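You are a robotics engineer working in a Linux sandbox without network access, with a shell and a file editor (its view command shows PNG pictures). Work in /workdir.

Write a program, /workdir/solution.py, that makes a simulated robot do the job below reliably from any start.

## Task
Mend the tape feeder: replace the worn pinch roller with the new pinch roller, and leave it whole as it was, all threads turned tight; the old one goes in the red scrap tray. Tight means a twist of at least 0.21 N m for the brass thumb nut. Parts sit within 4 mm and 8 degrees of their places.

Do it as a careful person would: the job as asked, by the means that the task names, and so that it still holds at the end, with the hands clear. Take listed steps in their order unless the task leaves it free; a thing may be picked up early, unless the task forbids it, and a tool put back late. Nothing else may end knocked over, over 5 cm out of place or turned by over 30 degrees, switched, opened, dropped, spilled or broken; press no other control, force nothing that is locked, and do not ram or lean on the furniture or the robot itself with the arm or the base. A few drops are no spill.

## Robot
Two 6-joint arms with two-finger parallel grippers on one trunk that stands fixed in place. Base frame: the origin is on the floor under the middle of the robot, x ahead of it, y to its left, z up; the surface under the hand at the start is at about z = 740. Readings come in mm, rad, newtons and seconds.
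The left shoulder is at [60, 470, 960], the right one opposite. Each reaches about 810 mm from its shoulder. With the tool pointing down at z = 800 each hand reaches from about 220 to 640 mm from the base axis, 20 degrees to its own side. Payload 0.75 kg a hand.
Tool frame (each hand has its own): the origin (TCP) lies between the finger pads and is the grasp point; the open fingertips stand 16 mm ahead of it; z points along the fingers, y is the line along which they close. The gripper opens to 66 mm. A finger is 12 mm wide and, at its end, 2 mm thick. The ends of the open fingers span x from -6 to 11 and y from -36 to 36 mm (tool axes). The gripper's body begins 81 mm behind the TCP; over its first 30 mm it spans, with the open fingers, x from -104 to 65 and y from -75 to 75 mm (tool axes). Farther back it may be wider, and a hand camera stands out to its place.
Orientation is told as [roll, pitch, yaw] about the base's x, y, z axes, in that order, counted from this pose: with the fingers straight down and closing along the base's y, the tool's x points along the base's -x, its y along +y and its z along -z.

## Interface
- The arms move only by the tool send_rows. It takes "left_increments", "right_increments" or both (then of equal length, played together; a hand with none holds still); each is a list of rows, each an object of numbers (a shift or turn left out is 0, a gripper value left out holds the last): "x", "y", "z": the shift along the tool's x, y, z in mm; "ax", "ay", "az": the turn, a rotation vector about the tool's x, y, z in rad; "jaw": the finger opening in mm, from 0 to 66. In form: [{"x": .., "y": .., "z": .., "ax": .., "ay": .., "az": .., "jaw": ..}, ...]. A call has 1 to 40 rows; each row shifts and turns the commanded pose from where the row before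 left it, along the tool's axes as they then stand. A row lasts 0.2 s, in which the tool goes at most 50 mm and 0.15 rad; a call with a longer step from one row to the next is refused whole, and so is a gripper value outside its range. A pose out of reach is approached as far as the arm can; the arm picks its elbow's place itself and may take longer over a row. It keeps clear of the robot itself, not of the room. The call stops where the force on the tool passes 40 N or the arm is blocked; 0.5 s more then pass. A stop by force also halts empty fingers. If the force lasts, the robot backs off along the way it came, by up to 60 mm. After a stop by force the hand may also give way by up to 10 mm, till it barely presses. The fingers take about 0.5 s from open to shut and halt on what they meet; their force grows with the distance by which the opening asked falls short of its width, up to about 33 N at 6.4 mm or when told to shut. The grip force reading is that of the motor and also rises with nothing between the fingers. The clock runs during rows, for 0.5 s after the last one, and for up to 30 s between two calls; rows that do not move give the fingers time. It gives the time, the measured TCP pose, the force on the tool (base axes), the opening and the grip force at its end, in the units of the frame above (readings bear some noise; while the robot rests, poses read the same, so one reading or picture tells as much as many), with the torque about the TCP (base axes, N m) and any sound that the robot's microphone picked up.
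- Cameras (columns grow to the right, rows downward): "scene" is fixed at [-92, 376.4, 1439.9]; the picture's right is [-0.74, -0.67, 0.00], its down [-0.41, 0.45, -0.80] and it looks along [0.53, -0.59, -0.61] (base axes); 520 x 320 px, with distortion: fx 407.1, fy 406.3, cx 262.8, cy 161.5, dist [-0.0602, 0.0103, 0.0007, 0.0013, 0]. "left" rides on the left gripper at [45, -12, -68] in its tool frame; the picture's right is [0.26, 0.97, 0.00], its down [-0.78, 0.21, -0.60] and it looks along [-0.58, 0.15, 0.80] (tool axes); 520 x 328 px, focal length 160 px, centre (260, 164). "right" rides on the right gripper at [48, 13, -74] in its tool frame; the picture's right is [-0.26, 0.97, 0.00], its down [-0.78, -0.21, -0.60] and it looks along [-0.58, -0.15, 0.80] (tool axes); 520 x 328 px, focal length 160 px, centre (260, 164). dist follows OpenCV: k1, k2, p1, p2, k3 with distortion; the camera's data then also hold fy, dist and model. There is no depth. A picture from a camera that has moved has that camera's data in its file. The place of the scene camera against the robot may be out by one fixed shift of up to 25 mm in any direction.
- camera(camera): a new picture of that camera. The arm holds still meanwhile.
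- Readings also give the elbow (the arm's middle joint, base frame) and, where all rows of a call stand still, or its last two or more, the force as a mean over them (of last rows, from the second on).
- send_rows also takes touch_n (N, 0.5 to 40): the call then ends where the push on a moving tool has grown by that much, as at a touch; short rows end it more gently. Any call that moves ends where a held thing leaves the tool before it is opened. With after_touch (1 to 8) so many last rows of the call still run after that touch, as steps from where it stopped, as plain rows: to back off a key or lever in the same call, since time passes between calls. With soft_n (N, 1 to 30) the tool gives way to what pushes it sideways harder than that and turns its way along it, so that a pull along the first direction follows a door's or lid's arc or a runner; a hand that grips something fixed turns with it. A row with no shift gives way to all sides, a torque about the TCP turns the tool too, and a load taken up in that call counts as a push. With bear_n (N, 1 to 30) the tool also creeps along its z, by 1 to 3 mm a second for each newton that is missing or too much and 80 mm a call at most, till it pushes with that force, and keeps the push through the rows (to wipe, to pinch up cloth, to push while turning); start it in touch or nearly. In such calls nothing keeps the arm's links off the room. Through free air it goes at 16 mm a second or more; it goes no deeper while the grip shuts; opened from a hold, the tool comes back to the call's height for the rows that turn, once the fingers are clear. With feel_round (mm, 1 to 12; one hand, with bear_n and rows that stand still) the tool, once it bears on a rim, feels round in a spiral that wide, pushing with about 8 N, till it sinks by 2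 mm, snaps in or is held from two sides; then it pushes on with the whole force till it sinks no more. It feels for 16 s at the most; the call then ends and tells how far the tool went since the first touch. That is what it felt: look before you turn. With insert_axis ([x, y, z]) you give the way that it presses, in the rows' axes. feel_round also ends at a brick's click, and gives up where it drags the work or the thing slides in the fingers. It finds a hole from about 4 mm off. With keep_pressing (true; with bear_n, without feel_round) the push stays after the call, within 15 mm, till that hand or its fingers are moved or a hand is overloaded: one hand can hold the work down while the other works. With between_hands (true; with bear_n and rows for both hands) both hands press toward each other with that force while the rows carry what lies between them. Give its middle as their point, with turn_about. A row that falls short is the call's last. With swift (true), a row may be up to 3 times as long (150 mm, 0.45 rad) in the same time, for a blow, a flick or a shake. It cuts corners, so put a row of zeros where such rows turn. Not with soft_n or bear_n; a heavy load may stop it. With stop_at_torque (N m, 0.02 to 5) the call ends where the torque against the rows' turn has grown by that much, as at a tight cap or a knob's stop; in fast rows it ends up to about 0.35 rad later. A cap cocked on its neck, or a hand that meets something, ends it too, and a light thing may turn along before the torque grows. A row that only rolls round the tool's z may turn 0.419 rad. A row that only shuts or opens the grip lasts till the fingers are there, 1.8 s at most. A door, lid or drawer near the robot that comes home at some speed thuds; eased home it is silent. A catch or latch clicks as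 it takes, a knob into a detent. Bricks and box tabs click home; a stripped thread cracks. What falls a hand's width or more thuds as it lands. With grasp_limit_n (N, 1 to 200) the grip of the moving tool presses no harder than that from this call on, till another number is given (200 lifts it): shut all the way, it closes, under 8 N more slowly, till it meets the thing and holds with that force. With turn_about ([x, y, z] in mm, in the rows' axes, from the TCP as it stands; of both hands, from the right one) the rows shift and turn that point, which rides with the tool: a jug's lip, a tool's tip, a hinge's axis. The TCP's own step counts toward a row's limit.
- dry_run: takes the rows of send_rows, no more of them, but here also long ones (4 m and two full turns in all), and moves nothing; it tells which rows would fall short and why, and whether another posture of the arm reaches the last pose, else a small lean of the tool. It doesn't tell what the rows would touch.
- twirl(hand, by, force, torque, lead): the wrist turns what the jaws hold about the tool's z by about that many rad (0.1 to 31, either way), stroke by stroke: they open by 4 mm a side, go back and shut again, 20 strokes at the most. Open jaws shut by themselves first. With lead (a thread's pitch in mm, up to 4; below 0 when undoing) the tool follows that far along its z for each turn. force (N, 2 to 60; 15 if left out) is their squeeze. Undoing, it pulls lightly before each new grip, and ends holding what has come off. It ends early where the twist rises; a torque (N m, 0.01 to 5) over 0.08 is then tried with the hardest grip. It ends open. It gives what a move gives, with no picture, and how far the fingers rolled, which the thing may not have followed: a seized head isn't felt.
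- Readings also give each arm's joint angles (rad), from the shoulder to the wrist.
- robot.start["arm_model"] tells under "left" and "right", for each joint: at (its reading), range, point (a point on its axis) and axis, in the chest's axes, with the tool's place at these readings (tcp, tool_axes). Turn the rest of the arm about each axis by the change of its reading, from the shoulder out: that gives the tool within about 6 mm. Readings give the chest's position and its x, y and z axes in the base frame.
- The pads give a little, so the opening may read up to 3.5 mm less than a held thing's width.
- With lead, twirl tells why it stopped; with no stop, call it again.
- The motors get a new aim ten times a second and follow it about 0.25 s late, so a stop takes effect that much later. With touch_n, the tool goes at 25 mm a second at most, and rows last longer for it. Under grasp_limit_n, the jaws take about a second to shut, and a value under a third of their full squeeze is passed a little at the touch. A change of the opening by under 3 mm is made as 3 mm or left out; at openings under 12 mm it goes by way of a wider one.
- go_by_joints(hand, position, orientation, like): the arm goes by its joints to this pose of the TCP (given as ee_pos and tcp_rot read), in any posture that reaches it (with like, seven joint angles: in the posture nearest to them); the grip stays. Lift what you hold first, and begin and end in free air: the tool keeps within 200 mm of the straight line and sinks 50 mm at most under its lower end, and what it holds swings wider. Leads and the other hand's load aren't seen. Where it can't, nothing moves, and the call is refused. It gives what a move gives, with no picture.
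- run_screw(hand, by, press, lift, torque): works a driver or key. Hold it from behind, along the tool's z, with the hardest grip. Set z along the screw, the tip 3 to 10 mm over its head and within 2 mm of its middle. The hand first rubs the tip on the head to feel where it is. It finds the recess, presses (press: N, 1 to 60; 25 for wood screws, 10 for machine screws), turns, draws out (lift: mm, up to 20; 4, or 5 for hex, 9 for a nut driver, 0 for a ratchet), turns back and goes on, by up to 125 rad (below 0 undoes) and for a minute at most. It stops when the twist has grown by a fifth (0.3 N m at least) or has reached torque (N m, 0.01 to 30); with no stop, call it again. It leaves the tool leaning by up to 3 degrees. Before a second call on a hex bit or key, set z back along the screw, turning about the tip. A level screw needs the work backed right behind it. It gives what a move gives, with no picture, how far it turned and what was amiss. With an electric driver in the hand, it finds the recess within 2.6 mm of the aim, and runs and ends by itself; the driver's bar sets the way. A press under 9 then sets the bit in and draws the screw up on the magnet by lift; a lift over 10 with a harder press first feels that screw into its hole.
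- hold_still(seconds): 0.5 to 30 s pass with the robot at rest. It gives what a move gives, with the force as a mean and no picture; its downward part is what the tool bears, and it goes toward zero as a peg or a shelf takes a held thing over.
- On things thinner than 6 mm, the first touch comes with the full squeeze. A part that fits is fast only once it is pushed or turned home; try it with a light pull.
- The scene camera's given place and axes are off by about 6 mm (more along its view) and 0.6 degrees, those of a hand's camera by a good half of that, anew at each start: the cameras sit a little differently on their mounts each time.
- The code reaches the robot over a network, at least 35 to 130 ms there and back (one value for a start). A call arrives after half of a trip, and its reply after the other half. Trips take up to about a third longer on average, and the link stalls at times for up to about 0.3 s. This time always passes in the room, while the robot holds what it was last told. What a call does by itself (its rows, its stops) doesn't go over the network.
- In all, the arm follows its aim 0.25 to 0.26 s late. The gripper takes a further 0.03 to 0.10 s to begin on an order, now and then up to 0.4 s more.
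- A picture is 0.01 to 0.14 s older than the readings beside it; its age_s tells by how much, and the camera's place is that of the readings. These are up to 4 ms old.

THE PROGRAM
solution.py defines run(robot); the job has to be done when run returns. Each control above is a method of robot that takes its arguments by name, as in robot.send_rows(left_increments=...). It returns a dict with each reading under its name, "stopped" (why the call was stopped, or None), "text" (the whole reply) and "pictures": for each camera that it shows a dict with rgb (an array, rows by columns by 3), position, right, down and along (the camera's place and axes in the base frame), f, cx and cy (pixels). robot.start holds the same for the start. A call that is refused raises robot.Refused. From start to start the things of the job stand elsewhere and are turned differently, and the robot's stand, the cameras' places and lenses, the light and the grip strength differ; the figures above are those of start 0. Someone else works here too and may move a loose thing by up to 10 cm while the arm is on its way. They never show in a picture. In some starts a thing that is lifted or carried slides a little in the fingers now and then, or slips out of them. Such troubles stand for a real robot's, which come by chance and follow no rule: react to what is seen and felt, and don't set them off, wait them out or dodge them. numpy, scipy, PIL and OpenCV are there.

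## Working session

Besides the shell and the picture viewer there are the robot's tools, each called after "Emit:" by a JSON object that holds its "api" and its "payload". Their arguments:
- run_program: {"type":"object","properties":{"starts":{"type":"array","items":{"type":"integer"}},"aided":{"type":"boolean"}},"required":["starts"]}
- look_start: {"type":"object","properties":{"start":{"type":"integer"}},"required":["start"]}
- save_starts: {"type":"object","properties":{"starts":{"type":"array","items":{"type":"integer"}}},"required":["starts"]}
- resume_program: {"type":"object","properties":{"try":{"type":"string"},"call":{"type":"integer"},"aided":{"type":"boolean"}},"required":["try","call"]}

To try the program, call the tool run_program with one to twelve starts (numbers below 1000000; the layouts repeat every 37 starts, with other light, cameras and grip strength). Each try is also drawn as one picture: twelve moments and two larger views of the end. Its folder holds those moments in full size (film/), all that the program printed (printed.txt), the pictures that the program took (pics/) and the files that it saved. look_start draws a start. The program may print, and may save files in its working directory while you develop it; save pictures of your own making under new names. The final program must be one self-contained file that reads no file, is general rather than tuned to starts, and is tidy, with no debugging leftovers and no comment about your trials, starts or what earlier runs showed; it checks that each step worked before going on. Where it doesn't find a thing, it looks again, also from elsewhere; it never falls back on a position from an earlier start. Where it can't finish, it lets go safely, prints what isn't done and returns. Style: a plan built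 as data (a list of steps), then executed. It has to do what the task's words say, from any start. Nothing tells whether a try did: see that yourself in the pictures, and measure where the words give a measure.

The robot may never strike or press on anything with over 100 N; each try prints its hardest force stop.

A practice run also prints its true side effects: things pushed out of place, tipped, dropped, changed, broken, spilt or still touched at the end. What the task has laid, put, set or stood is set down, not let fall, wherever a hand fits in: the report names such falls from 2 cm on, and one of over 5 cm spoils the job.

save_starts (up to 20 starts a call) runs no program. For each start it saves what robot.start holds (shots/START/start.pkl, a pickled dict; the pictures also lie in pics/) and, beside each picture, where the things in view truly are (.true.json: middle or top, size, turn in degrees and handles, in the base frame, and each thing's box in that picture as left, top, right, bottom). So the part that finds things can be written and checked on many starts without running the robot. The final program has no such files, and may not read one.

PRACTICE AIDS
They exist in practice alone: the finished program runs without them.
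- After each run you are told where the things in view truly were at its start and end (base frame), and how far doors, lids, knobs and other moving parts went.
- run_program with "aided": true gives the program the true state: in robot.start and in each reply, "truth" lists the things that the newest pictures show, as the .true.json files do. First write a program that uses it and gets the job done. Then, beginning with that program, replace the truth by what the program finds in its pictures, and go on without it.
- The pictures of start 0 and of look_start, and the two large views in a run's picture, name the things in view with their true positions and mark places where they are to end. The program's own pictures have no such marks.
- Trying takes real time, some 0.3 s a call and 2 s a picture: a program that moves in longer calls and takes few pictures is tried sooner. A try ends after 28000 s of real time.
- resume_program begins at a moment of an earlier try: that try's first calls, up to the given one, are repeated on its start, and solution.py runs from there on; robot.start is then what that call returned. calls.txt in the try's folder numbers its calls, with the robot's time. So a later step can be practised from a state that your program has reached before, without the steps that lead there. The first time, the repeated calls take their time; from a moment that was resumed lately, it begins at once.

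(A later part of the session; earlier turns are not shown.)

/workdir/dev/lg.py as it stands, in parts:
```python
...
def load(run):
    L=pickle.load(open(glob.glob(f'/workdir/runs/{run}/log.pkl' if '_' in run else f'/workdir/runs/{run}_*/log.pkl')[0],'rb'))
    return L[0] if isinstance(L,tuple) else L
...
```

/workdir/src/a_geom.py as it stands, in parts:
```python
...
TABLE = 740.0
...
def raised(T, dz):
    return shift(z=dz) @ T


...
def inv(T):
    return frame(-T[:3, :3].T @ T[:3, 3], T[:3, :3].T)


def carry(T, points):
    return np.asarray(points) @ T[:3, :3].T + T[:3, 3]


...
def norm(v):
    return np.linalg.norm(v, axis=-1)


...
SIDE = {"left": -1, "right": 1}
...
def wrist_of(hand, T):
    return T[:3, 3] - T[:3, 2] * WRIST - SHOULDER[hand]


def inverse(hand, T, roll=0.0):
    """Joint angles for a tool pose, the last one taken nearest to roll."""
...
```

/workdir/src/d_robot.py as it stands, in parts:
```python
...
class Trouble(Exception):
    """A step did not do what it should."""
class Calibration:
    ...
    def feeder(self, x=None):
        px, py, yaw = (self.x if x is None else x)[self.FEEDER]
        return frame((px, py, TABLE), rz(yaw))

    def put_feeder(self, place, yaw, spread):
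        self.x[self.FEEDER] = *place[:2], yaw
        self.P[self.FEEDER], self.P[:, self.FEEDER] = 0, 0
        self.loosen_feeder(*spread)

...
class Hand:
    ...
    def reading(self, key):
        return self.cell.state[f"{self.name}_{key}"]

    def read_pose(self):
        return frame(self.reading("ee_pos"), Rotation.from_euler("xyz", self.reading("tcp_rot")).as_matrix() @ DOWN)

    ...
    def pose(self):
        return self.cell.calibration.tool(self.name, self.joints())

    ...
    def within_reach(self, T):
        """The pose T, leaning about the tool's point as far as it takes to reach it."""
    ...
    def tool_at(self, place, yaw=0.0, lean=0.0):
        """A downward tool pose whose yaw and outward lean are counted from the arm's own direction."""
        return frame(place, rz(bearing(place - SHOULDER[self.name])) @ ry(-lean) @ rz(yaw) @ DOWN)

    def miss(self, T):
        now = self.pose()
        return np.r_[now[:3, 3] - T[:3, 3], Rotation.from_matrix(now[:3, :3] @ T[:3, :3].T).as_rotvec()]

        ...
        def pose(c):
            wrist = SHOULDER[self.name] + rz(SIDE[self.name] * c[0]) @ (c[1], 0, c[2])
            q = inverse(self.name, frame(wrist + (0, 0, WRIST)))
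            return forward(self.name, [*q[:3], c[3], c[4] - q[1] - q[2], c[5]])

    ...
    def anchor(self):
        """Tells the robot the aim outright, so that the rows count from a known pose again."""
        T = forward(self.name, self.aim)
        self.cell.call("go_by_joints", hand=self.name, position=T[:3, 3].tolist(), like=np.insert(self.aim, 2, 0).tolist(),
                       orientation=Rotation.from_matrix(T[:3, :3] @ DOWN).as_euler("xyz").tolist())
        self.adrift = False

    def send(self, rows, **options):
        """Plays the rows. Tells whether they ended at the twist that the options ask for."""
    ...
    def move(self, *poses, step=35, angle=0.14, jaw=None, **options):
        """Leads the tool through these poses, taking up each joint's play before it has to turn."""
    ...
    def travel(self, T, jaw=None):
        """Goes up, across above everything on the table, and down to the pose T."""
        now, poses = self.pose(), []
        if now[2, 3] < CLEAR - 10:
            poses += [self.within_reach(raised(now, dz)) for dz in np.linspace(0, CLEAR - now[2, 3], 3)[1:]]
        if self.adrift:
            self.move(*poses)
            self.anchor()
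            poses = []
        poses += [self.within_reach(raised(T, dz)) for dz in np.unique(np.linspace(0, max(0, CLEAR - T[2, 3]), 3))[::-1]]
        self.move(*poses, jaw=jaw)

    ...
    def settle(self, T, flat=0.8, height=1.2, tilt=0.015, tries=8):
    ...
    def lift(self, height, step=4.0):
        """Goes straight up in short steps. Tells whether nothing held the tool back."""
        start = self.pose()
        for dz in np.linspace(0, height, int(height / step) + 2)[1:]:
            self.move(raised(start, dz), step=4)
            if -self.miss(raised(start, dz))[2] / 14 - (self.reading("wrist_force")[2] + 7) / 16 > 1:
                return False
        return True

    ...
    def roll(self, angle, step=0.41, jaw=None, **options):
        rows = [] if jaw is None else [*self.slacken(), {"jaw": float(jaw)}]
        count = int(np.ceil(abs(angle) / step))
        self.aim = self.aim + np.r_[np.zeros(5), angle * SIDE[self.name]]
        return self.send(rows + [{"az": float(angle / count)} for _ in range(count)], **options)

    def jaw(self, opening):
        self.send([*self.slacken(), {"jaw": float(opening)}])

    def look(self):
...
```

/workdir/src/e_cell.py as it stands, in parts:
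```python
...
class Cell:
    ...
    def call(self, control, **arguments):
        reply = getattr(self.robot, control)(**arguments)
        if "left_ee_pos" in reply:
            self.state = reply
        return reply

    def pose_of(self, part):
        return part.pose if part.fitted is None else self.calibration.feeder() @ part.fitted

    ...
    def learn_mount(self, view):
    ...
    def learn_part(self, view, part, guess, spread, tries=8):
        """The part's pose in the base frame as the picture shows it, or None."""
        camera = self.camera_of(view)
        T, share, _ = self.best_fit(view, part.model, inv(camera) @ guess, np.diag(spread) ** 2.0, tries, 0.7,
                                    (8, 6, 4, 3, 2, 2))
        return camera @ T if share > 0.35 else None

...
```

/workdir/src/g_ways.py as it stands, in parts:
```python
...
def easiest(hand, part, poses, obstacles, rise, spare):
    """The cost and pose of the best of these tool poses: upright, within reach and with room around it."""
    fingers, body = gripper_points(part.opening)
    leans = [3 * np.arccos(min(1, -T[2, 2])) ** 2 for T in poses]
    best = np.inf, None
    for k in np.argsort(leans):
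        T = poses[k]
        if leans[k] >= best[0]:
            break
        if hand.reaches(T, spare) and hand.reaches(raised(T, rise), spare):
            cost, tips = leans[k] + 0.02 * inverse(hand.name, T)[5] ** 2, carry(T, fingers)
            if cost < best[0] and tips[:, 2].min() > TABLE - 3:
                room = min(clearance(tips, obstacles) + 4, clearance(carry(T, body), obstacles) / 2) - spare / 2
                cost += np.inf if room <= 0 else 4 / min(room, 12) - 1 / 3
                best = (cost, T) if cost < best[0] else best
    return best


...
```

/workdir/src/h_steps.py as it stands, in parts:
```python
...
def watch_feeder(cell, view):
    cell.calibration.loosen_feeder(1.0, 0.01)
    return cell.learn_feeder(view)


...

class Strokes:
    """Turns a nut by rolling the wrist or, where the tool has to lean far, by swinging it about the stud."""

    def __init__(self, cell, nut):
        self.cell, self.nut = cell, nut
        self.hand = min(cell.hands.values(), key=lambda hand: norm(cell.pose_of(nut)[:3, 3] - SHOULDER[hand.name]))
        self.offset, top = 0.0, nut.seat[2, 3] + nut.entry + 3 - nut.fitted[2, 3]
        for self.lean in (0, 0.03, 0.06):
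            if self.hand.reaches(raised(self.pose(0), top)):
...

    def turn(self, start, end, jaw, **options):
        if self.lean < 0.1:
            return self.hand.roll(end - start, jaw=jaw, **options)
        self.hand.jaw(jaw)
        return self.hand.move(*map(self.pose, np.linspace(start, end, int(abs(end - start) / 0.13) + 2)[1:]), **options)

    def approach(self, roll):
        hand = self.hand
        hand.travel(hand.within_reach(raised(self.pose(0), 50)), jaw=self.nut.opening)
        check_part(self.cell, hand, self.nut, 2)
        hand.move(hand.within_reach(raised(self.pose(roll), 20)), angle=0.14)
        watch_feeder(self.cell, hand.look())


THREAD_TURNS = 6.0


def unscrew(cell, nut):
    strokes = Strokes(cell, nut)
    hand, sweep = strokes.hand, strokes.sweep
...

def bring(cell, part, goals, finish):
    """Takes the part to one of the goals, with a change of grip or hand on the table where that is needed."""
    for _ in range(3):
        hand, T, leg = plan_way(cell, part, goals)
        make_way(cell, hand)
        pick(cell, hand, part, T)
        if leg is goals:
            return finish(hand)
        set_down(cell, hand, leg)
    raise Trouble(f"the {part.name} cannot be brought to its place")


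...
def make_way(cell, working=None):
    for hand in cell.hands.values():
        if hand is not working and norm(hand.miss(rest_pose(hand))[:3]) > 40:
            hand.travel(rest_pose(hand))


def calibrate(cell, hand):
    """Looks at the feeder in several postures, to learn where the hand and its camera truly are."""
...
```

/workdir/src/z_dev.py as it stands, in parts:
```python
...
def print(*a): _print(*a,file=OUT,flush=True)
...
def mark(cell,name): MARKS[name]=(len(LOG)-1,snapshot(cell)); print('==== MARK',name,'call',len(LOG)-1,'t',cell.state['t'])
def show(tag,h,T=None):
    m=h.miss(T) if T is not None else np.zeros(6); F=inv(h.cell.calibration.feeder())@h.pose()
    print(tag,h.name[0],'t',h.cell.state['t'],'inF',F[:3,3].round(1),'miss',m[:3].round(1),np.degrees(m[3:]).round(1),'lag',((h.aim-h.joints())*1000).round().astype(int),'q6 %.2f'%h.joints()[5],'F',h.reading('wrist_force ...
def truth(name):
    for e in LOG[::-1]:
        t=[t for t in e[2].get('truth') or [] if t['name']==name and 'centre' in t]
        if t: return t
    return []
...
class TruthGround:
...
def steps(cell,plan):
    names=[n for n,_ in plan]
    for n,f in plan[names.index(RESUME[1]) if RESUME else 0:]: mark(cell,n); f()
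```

```bash
cd /workdir && ls; ls runs; ls runs/005_start3 runs/005_start3/pics | head -50; cat dev/mont.py dev/mock.py dev/layouts.py; cat src/x5.py src/x6.py
```

```text
dev
pics
runs
shots
solution.py
src
start0
v
003_start0
004_start11
005_start0
005_start15
005_start16
005_start18
005_start22
005_start3
006_start11
007_start11
008_start11
009_start11
009_start6
010_start11
011_start11
011_start16
011_start5
011_start8
012_start11
012_start16
012_start5
012_start8
013_start11
013_start16
013_start8
014_start16
014_start8
runs/005_start3:
calls.txt
film
film.png
log.pkl
pics
printed.txt
solution.py

runs/005_start3/pics:
000_left.json
000_left.png
000_right.json
000_right.png
000_scene.json
000_scene.png
006_right.json
006_right.png
009_right.json
009_right.png
011_right.json
011_right.png
013_right.json
013_right.png
016_right.json
016_right.png
018_right.json
018_right.png
020_right.json
020_right.png
023_right.json
023_right.png
027_right.json
027_right.png
030_right.json
030_right.png
034_right.json
034_right.png
036_right.json
036_right.png
038_right.json
038_right.png
040_right.json
040_right.png
046_left.json
046_left.png
048_left.json
048_left.png
050_left.json
050_left.png
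import sys,pickle,cv2,numpy as np
def montage(ims,cols=3,out='/workdir/v/a.png',scale=1):
    ims=[cv2.resize(i,None,fx=scale,fy=scale,interpolation=cv2.INTER_CUBIC) if scale!=1 else i for i in ims]
    H=max(i.shape[0] for i in ims);W=max(i.shape[1] for i in ims)
    ims=[np.pad(i,((0,H-i.shape[0]),(0,W-i.shape[1]),(0,0))) for i in ims]
    while len(ims)%cols: ims.append(np.zeros_like(ims[0]))
    cv2.imwrite(out,np.vstack([np.hstack(ims[i:i+cols]) for i in range(0,len(ims),cols)])[:,:,::-1])
def pics(run):
    import glob
    L=pickle.load(open(glob.glob(f'/workdir/runs/{run}/log.pkl' if '_' in run else f'/workdir/runs/{run}_*/log.pkl')[0],'rb')); out=[]; last=None
    for e in L:
        r=e[2]
        if 'left_ee_pos' in r: last=r
        if e[0]=='camera':
            for c,p in r['pictures'].items(): out.append((c,p,last,r.get('truth')))
    return out
if __name__=='__main__':
    P=pics(sys.argv[1]); idx=eval(sys.argv[2]) if len(sys.argv)>2 else range(len(P))
    ims=[]
    for i in idx:
        im=P[i][1]['rgb'].copy(); cv2.putText(im,str(i),(3,14),0,0.5,(255,255,0),1); ims.append(im)
    montage(ims,cols=int(sys.argv[3]) if len(sys.argv)>3 else 3,scale=float(sys.argv[4]) if len(sys.argv)>4 else 1); print(len(P))
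import sys,os,glob,pickle,types,time,numpy as np
sys.path.insert(0,'/workdir/dev'); from layouts import layout
os.makedirs('/tmp/mock',exist_ok=True); os.chdir('/tmp/mock')
src=open('/workdir/solution.py').read(); exec(src)
class Mock:
    class Refused(Exception): pass
    def __init__(s,n):
        s.start=pickle.load(open(f'/workdir/shots/{n}/start.pkl','rb')); s.start['truth']=list(layout(n).values())
        if 'red scrap tray' not in layout(n): s.start['truth'].append(dict(name='red scrap tray',centre=[475,-280,760],size=[180,130,40],yaw=90,tilt=0))
        s.st={k:v for k,v in s.start.items() if k not in('pictures','truth')}; s.T={}; s.rows=0; s.bad=[]; s.calls=0
        for h in HANDS: s.T[h]=frame(s.st[h+'_ee_pos'],Rotation.from_euler('xyz',s.st[h+'_tcp_rot']).as_matrix()@DOWN)
    def send_rows(s,**k):
        h='left' if 'left_increments' in k else 'right'; st=s.st=dict(s.st); s.calls+=1; stop=None
        for r in k[h+'_increments']:
            v=np.array([r.get(a,0) for a in('x','y','z','ax','ay','az')],float); assert norm(v[:3])<=50 and (norm(v[3:])<=.15 or (norm(v[:5])==0 and abs(v[5])<=.419)),v
            s.T[h]=s.T[h]@from_vector(v); s.rows+=1; q=inverse(h,s.T[h],st[h+'_joint angles'][6]); st[h+'_joint angles']=list(np.insert(q,2,0))
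            R=np.array(s.start['arm_model'][h]['range'])[[0,1,3,4,5,6]]
            if norm(wrist_of(h,s.T[h]))>604 or np.any(q<R[:,0]) or np.any(q>R[:,1]): s.bad.append((h,list(MARKS)[-1],q.round(2),round(norm(wrist_of(h,s.T[h])))))
            if 'jaw' in r: st[h+'_opening']=r['jaw'] if r['jaw'] else (35.5 if s.last>50 else 27); s.last=r['jaw'] or s.last
        st[h+'_ee_pos']=list(s.T[h][:3,3]); st[h+'_tcp_rot']=list(Rotation.from_matrix(s.T[h][:3,:3]@DOWN).as_euler('xyz')); st['t']=round(s.rows*.2+s.calls*.6); st['stopped']=stop; st['text']=''
        return st
Hand.PLAY=Hand.PLAY*0
Hand.look=lambda s:types.SimpleNamespace(hand=s.name)
Cell.learn_mount=Cell.learn_feeder=Cell.learn_grip=lambda s,v,*a,**k:True
Cell.learn_part=lambda s,v,p,g,*a,**k:g
_creep=Hand.lower
def creep(s,T,step=2.0):
    if s.miss(T)[2]>0: T=raised(T,8 if T[2,3]<TABLE+50 else 3)
    return _creep(s,T,step)
Hand.lower=creep
_pw=plan_way
def plan_way(cell,part,goals):
    t=time.time(); h,T,leg=_pw(cell,part,goals); NOTES.append('%s:%s%d%s'%(part.name[:4],h.name[0],np.degrees(np.arccos(min(1,-T[2,2]))),'' if leg is goals else '>via(%d,%d)'%tuple(leg[0][1][:2,3]))+(' %.0fs'%(time.time()-t) if time.time()-t>2 else '')); return h,T,leg
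_S=Strokes.__init__
def S(s,*a):
    _S(s,*a)
    if s.lean and list(MARKS)[-1].endswith('off'): NOTES.append('nut lean %.2f sweep %.1f'%(s.lean,s.sweep))
Strokes.__init__=S
for n in eval(sys.argv[1]):
    LOG.clear(); MARKS.clear(); NOTES=[]; m=Mock(n); run(m); _print(n,'t',m.st['t'],list(MARKS)[-1],list(dict.fromkeys(NOTES)),m.bad[:2],flush=True)
import json,numpy as np
def layout(s):
    T={}
    for c in ['scene','left','right']:
        for t in json.load(open(f'/workdir/shots/{s%37}/pics/000_{c}.true.json'))['things']:
            if 'centre' in t: T[t['name']]=t
    return T
if __name__=='__main__':
  for s in range(37):
    T=layout(s)
    f=T['tape feeder frame'];c=np.array(f['centre'][:2]);a=np.radians(f['yaw']);u=np.array([np.cos(a),np.sin(a)])
    D=lambda p:'%3d/%3d'%(np.hypot(p[0]-60,p[1]-470),np.hypot(p[0]-60,p[1]+470))
    m=lambda p:min(np.hypot(p[0]-60,p[1]-470),np.hypot(p[0]-60,p[1]+470))
    print(s,'nutA',D(c-70*u),'mid',D(c),'nutB',D(c+70*u),'new',D(T['new pinch roller']['centre']),'tray',D(T['red scrap tray']['centre']) if 'red scrap tray' in T else '-', ' worst nut %d mid %d new %d'%(max(m(c-70*u),m(c+70*u)),m(c),m(T['new pinch roller']['centre'])))
def experiment(cell):
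    cal=cell.calibration; P=cell.parts; cell.ground=TruthGround(cell)
    f=truth('tape feeder frame')[0]; cal.put_feeder(f['centre'],np.radians(f['yaw']),(2,.02))
    cell.tray=tpose(truth('red scrap tray')[0],TABLE); P['new roller'].pose=tpose(truth('new pinch roller')[0])
    make_way(cell)
    k=min(('first nut','second nut'),key=lambda k:min(norm(cell.pose_of(P[k])[:3,3]-SHOULDER[n]) for n in HANDS)); nut=P[k]
    h=Strokes(cell,nut).hand
    def tell(tag): print(tag,'t',cell.state['t'],'q',(h.joints()*1000).round().astype(int),'lag',((h.aim-h.joints())*1000).round().astype(int),'dT',(forward(h.name,h.aim)-h.read_pose())[:3,3].round(1))
    def zero(n): h.send([{'x':0.}]*n); tell('zero%d'%n)
    def go(q,**k): h.send(h.rows_to(np.array(q,float),**k)); tell('go')
    A=np.array([.9,.9,.55,0,1.5,0]); B=np.array([.2,-.39,1.96,0,1.55,0])
    go(A-[0,.2,0,0,-.2,0]); zero(1); zero(5); go(B); zero(1); zero(5); zero(10)
    for j in range(6):
        for d in (1,1,1,-1,-1,-1,-1,-1,-1,1,1,1): go(h.aim+np.eye(6)[j]*d*(.02 if j==1 else .008))
        print()
    go(A-[0,.2,0,0,-.2,0]); zero(5)
    for j in range(6):
        for d in (1,1,1,1,-1,-1,-1,-1,-1,-1,-1,-1,1,1,1,1): go(h.aim+np.eye(6)[j]*d*(.02 if j==1 else .008))
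        print()
    calibrate(cell,h); S=Strokes(cell,nut); S.approach(0); h.settle(S.pose(0)); h.look(); h.jaw(0); h.look()
    for i in range(14): h.roll(-.03)
    h.look(); h.roll(-1.0); h.look(); h.roll(.8); h.look()
    for i in range(40):
        h.roll(.03)
        if abs(h.reading('ft_torque')[2])>.9: break
        if i%5==4: h.look()
    h.look(); h.jaw(44); h.look()
    r=cell.call('twirl',hand=h.name,by=-2.0,force=30,lead=-1); print(r['text']); h.aim=h.joints(); h.look()
    r=cell.call('twirl',hand=h.name,by=6.0,force=30,lead=1,torque=.3); print(r['text']); h.aim=h.joints(); h.look()
    h.jaw(44); h.move(raised(h.pose(),40)); h.look()
def experiment(cell):
    h=cell.hands['right']
    def J(): return np.delete(h.reading('joint angles'),2)
    def tell(tag): print(tag,'t',cell.state['t'],'j',(J()*1000).round().astype(int),'lag',((h.aim-J())*1000).round().astype(int),'dT',(forward(h.name,h.aim)-h.read_pose())[:3,3].round(1))
    def go(q,**k): h.send(h.rows_to(np.array(q,float),**k)); tell('go')
    def tour():
        for q in ([.9,.7,.55,0,1.7,0],[.2,-.39,1.96,0,1.55,0],[.9,.3,1.3,0,1.5,1.5],[.9,0,2.2,0,.6,0],[.3,.5,.8,0,1.7,-1]):
            d=np.array([.03,.08,.08,.04,.04,.04]); h.send(h.rows_to(q-d)); go(q); h.send(h.rows_to(q+d)); go(q)
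    B=np.array([.2,-.39,1.96,0,1.55,0]); T=forward('right',B)
    r=cell.call('go_by_joints',hand='right',position=T[:3,3].tolist(),orientation=Rotation.from_matrix(T[:3,:3]@DOWN).as_euler('xyz').tolist(),like=np.insert(B,2,0).tolist()); print(r['text'])
    h.aim=B; tell('gbj'); h.send([{'x':0.}]*3); tell('zero'); tour()
    print(h.send([{'x':5.},{'x':-5.},{'x':5.},{'x':-5.}],touch_n=.5)); tell('touch'); h.send([{'x':0.}]*3); tell('zero'); tour()
    for q3 in (.5,.62,.8):
        q=np.array([.9,.6,q3,0,1.7,0]); h.send(h.rows_to(q-[0,.1,.1,0,0,0])); go(q)
        for d in (1,1,1,1,1,1,-1,-1,-1,-1,-1,-1,-1,-1): go(h.aim+[0,0,.008*d,0,0,0])
        for d in (1,1,1,1): go(h.aim+[0,.006*d,0,0,0,0])
        print()
```

View /workdir/v/layouts.png

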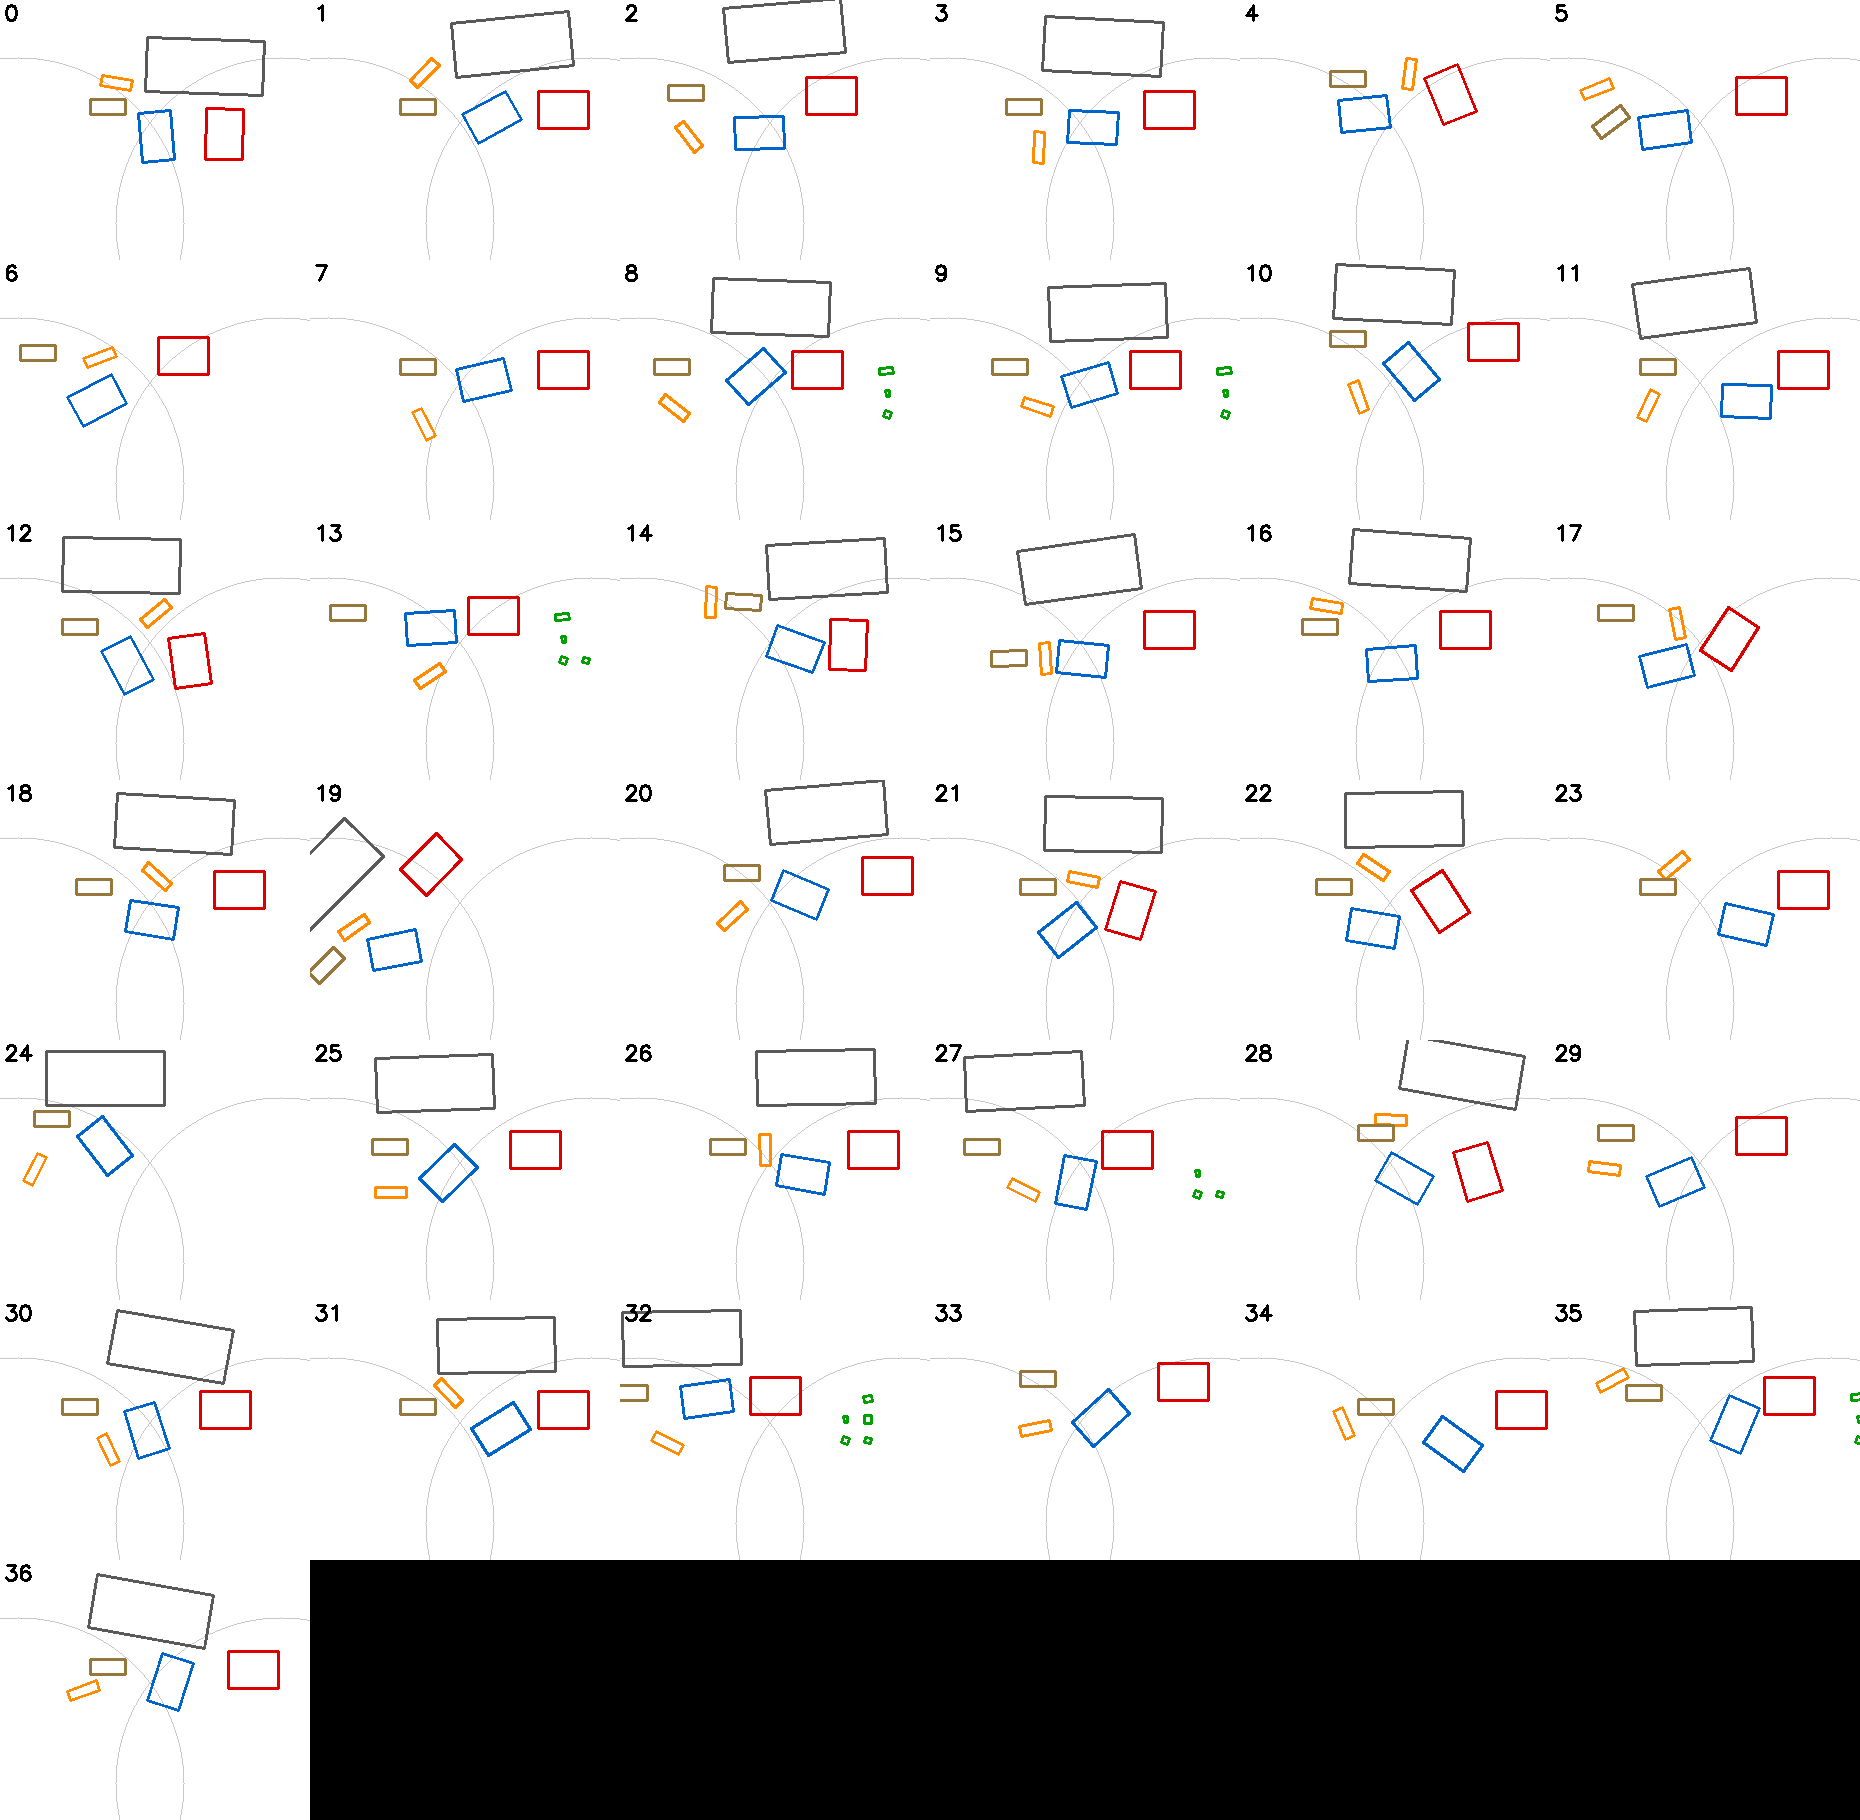

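```bash
cd /workdir/src && python3 - <<'EOF'
import re
p='d_robot.py'; s=open(p).read()
s=s.replace('''            if -self.miss(raised(start, dz))[2] / 14 - (self.reading("wrist_force")[2] + 7) / 16 > 1:''','''            if -self.miss(raised(start, dz))[2] / 30 - (self.reading("wrist_force")[2] + 8) / 26 > 1:''')
s=s.replace('''        if self.adrift:
            self.move(*poses)
            self.anchor()
            poses = []
''','''        if self.adrift:
            self.move(*poses)
            self.anchor()
            poses = []
''')
open(p,'w').write(s)
p='g_ways.py'; s=open(p).read()
s=s.replace('''            cost, tips = leans[k] + 0.02 * inverse(hand.name, T)[5] ** 2, carry(T, fingers)
''','''            stretch = max(0, norm(wrist_of(hand.name, raised(T, rise))) - 570) / 36
            cost, tips = leans[k] + stretch ** 2 + 0.02 * inverse(hand.name, T)[5] ** 2, carry(T, fingers)
''')
open(p,'w').write(s)
p='h_steps.py'; s=open(p).read()
s=s.replace('''    def turn(self, start, end, jaw, **options):
        if self.lean < 0.1:
            return self.hand.roll(end - start, jaw=jaw, **options)
        self.hand.jaw(jaw)
        return self.hand.move(*map(self.pose, np.linspace(start, end, int(abs(end - start) / 0.13) + 2)[1:]), **options)
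''','''    def turn(self, start, end, jaw=None, **options):
        if self.lean < 0.1:
            return self.hand.roll(end - start, jaw=jaw, **options)
        if jaw is not None:
            self.hand.jaw(jaw)
        return self.hand.move(*map(self.pose, np.linspace(start, end, int(abs(end - start) / 0.13) + 2)[1:]), **options)

    def twist(self):
        """The torque with which the nut resists tightening."""
        return -self.hand.read_pose()[:3, 2] @ self.hand.reading("ft_torque") / np.cos(self.lean)

    def tighten(self, roll):
        """Turns on from this roll in short steps. Tells whether the twist was reached within the stroke."""
        while roll < self.sweep:
            if self.twist() > TWIST:
                self.hand.send([{}] * 3)
                if self.twist() > TWIST:
                    return True
            step = np.clip((TWIST - self.twist()) / TWIST_PER_RAD, 0.025, 0.15)
            self.turn(roll, roll + step)
            roll += step
        return False
''')
s=s.replace('''THREAD_TURNS = 6.0

''','')
s=s.replace('''class Strokes:''','''THREAD_TURNS = 6.0
TWIST, TWIST_PER_RAD = 0.42, 1.6


class Strokes:''')
s=s.replace('''def bring(cell''','''def nut_height(cell, hand, nut):
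    """How far the nut stands above its seat, as the hand's camera sees it."""
    view = hand.look()
    if not watch_feeder(cell, view):
        raise Trouble("the feeder is not where it was")
    seen = cell.learn_part(view, nut, cell.pose_of(nut), [1, 1, 2, 0.02, 0.02, 0.02])
    if seen is None:
        raise Trouble("a thumb nut is not on its stud")
    return (inv(cell.calibration.feeder() @ nut.seat) @ seen)[2, 3]


def screw_down(cell, nut):
    strokes = Strokes(cell, nut)
    hand, sweep = strokes.hand, strokes.sweep
    strokes.approach(-sweep)
    for _ in range(int(2.5 * THREAD_TURNS * np.pi / sweep)):
        hand.settle(raised(strokes.pose(-sweep), -0.5), height=1.2)
        turns = nut.fitted[2, 3] - nut.seat[2, 3]
        print('height', turns, nut_height(cell, hand, nut))
        fast = np.clip((turns - 0.6) * 2 * np.pi, 0, 2 * sweep)
        if strokes.turn(-sweep, fast - sweep, jaw=0, stop_at_torque=0.3):
            raise Trouble("a thumb nut binds")
        nut.fitted = raised(nut.seat, max(0, turns - sweep / np.pi))
        if strokes.tighten(fast - sweep):
            nut.fitted = nut.seat
            hand.jaw(nut.opening)
            print('height', nut_height(cell, hand, nut))
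            hand.move(*[hand.within_reach(raised(hand.pose(), dz)) for dz in (15, 35)], step=10)
            return
        strokes.turn(sweep, -sweep, jaw=40)
    raise Trouble("a thumb nut does not get tight")


def bring(cell''')
open(p,'w').write(s)
EOF
grep -n "def roll" -A8 d_robot.py; cat ../runs/013_start8/out.txt | tail -70 | cut -c1-220
```

```text
241:    def roll(self, angle, step=0.41, jaw=None, **options):
242-        rows = [] if jaw is None else [*self.slacken(), {"jaw": float(jaw)}]
243-        count = int(np.ceil(abs(angle) / step))
244-        self.aim = self.aim + np.r_[np.zeros(5), angle * SIDE[self.name]]
245-        return self.send(rows + [{"az": float(angle / count)} for _ in range(count)], **options)
246-
247-    def jaw(self, opening):
248-        self.send([*self.slacken(), {"jaw": float(opening)}])
249-
  roll 0.03 False l t 220.8 inF [-70.5   0.5 116. ] miss [0. 0. 0.] [0. 0. 0.] lag [  0 -17  12   4 -14 -19] q6 -0.38 F [-2.6, 2.4, 0.9] [-0.04, -0.07, 0.12] jaw 26.5 32.7
  roll 0.03 False l t 221.5 inF [-70.4   0.4 116.1] miss [0. 0. 0.] [0. 0. 0.] lag [  0 -16  12   5 -14 -20] q6 -0.41 F [-2.2, 1.3, -0.2] [0.05, 0.02, 0.23] jaw 26.3 32.6
  [pic 18 call 260 left]
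     truth [441.0, 50.0, 794.0] -49.0 [('new pinch', [-294.4, 104.9, 18.0], -128.0, 0), ('pressure ', [0.0, 0.0, 86.0], -49.0, 0), ('brass thu', [-69.4, -0.6, 103.0], -61.0, 0), ('brass thu', [70.2, -0.1, 103.0], -49.0, 
  roll 0.03 False l t 222.4 inF [-70.4   0.4 116.1] miss [0. 0. 0.] [0. 0. 0.] lag [  0 -16  12   5 -13 -26] q6 -0.44 F [-3.0, 2.5, -0.1] [-0.02, -0.12, 0.2] jaw 26.3 33.0
  roll 0.03 False l t 223.1 inF [-70.4   0.4 116.1] miss [0. 0. 0.] [0. 0. 0.] lag [  0 -16  11   5 -13 -24] q6 -0.47 F [1.0, -2.3, 0.6] [0.2, 0.13, 0.31] jaw 26.3 32.5
  roll 0.03 False l t 223.9 inF [-70.3   0.3 116.1] miss [0. 0. 0.] [0. 0. 0.] lag [ -1 -16  11   5 -12 -30] q6 -0.49 F [-2.8, 1.4, -0.2] [-0.01, -0.09, 0.33] jaw 26.3 33.4
  roll 0.03 False l t 224.6 inF [-70.3   0.4 116.2] miss [0. 0. 0.] [0. 0. 0.] lag [  0 -16  13   3 -13 -30] q6 -0.52 F [0.5, -2.9, 0.0] [0.2, 0.13, 0.36] jaw 26.3 33.2
  roll 0.03 False l t 225.4 inF [-70.2   0.3 116.1] miss [0. 0. 0.] [0. 0. 0.] lag [  0 -16  12   4 -12 -34] q6 -0.55 F [-3.3, 2.1, -0.4] [0.0, -0.12, 0.36] jaw 26.3 33.4
  [pic 19 call 266 left]
     truth [441.0, 50.0, 794.0] -49.0 [('new pinch', [-294.4, 104.9, 18.0], -128.0, 0), ('pressure ', [0.0, 0.0, 86.0], -49.0, 0), ('brass thu', [-69.4, -0.6, 103.0], -64.0, 0), ('brass thu', [70.2, -0.1, 103.0], -49.0, 
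  [pic 20 call 267 left]
     truth [441.0, 50.0, 794.0] -49.0 [('new pinch', [-294.4, 104.9, 18.0], -128.0, 0), ('pressure ', [0.0, 0.0, 86.0], -49.0, 0), ('brass thu', [-69.4, -0.6, 103.0], -64.0, 0), ('brass thu', [70.2, -0.1, 103.0], -49.0, 
  [pic 21 call 269 left]
     truth [441.0, 50.0, 794.0] -49.0 [('new pinch', [-294.4, 104.9, 18.0], -128.0, 0), ('pressure ', [0.0, 0.0, 86.0], -49.0, 0), ('brass thu', [-69.4, -0.6, 103.0], -64.0, 0), ('brass thu', [70.2, -0.1, 103.0], -49.0, 
  [call 270 twirl] None ['fingers rolled: -2.007', 'strokes: 4']
t: 253.5
left_ee_pos: [394.1, 100.7, 858.2]
left_tcp_rot: [0.002, -0.018, 0.588]
left_wrist_force: [-0.1, 0.1, 0.4]
left_mean force: [1.51, -1.49, 1.05]
left_ft_torque: [0.02, 0.04, 0.0]
left_opening: 41.2
left_grasp_force: 0.1
left_joint angles: [0.843, 0.609, 0.0, 1.351, -0.017, 1.18, 1.436]
left_elbow: [207.2, 304.8, 1171.9]
right_ee_pos: [296.0, -420.8, 1064.0]
right_tcp_rot: [0.019, -0.03, 0.206]
right_wrist_force: [-0.3, 0.5, 0.0]
right_mean force: [0.04, -0.16, 0.34]
right_ft_torque: [0.01, 0.02, -0.01]
right_opening: 66.1
right_grasp_force: 0.2
right_joint angles: [0.19, -0.408, 0.0, 1.965, 0.019, 1.557, -0.017]
right_elbow: [-3.0, -482.1, 1259.1]
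chest position: [-0.1, -0.1, 960.0]
chest axes: [[1.0, 0.0, 0.0], [0.0, 1.0, 0.0], [0.0, 0.0, 1.0]]
fingers rolled: -2.007
strokes: 4
  [pic 22 call 271 left]
     truth [441.0, 50.0, 794.0] -49.0 [('new pinch', [-294.4, 104.9, 18.0], -128.0, 0), ('pressure ', [0.0, 0.0, 86.0], -49.0, 0), ('brass thu', [-69.4, -0.6, 103.0], 45.0, 0), ('brass thu', [70.2, -0.1, 103.0], -49.0, 0
  [call 272 twirl] the twist at the wrist rose to the torque asked for ['fingers rolled: 1.885', 'strokes: 3', 'stopped: the twist at the wrist rose to the torque asked for']
t: 269.7
left_ee_pos: [394.0, 100.9, 858.1]
left_tcp_rot: [0.011, 0.011, -1.539]
left_wrist_force: [-3.9, 3.2, -1.1]
left_mean force: [-3.89, 3.82, -1.47]
left_ft_torque: [-0.2, -0.17, -0.04]
left_opening: 41.2
left_grasp_force: 0.0
left_joint angles: [0.841, 0.609, 0.0, 1.351, -0.016, 1.183, -0.693]
left_elbow: [206.9, 305.9, 1172.1]
right_ee_pos: [296.0, -420.8, 1064.0]
right_tcp_rot: [0.019, -0.03, 0.206]
right_wrist_force: [0.2, 0.1, 0.7]
right_mean force: [0.15, -0.03, 0.24]
right_ft_torque: [0.01, -0.01, -0.01]
right_opening: 66.1
right_grasp_force: 0.1
right_joint angles: [0.19, -0.408, 0.0, 1.963, 0.019, 1.557, -0.017]
right_elbow: [-3.0, -482.1, 1259.1]
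chest position: [-0.1, -0.1, 960.0]
chest axes: [[1.0, 0.0, 0.0], [0.0, 1.0, 0.0], [0.0, 0.0, 1.0]]
fingers rolled: 1.885
strokes: 3
stopped: the twist at the wrist rose to the torque asked for
  [pic 23 call 273 left]
     truth [441.0, 50.0, 794.0] -49.0 [('new pinch', [-294.4, 104.9, 18.0], -128.0, 0), ('pressure ', [0.0, 0.0, 86.0], -49.0, 0), ('brass thu', [-69.4, -0.6, 103.0], -73.0, 0), ('brass thu', [70.2, -0.1, 103.0], -49.0, 
  [pic 24 call 276 left]
     truth [441.0, 50.0, 794.0] -49.0 [('new pinch', [-294.4, 104.9, 18.0], -128.0, 0), ('pressure ', [0.0, 0.0, 86.0], -49.0, 0), ('brass thu', [-69.4, -0.6, 103.0], -73.0, 0), ('brass thu', [70.2, -0.1, 103.0], -49.0, 
```

```bash
cd /workdir/src && python3 - <<'EOF'
import pickle,numpy as np
s=pickle.load(open('../shots/0/start.pkl','rb')); print(s['arm_model']['right']['range'], s['arm_model']['left']['range']); print(s['text'][:3000])
EOF
cat > x7.py <<'EOF'
def experiment(cell):
    cal=cell.calibration; P=cell.parts; cell.ground=TruthGround(cell)
    make_way(cell); cell.call('camera',camera='scene')
    for h in cell.hands.values():
        make_way(cell,h)
        for x,y,lean,yaw in ((300,420,0,0),(400,430,-.2,0),(330,200,-.2,0),(330,200,-.2,-.8)):
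            h.move(h.within_reach(h.tool_at(np.array([x,-y*SIDE[h.name],TABLE+330]),yaw*SIDE[h.name],lean))); show('lookout',h); cell.learn_mount(h.look())
    f=truth('tape feeder frame')[0]; cal.put_feeder(f['centre'],np.radians(f['yaw']),(2,.02))
    for h in cell.hands.values(): calibrate(cell,h)
    make_way(cell); mark(cell,'end')
EOF
./mk x7.py
```

```text
[[-3.05433, 3.05433], [-1.81514, 1.22173], [0.0, 0.0], [0.03491, 3.10669], [-3.05433, 3.05433], [-1.8326, 2.19911], [-3.05433, 3.05433]] [[-3.05433, 3.05433], [-1.81514, 1.22173], [0.0, 0.0], [0.03491, 3.10669], [-3.05433, 3.05433], [-1.8326, 2.19911], [-3.05433, 3.05433]]
t: 0.0
left_ee_pos: [328.5, 133.2, 1057.0]
left_tcp_rot: [0.009, 0.007, 0.0]
left_wrist_force: [0.3, 0.7, -0.1]
left_ft_torque: [0.02, -0.03, 0.03]
left_opening: 65.9
left_grasp_force: 0.0
left_joint angles: [0.897, 0.257, 0.0, 1.243, 0.0, 1.653, 0.897]
left_elbow: [142.9, 365.9, 1235.1]
right_ee_pos: [297.9, -191.4, 1091.0]
right_tcp_rot: [-0.009, 0.007, 0.001]
right_wrist_force: [-0.5, 0.4, 0.2]
right_ft_torque: [0.0, -0.02, 0.01]
right_opening: 65.9
right_grasp_force: 0.1
right_joint angles: [0.864, 0.037, 0.0, 1.424, 0.0, 1.693, 0.862]
right_elbow: [106.0, -415.8, 1257.9]
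chest position: [0.1, -0.1, 960.0]
chest axes: [[1.0, 0.0, 0.0], [0.0, 1.0, 0.0], [0.0, 0.0, 1.0]]
```

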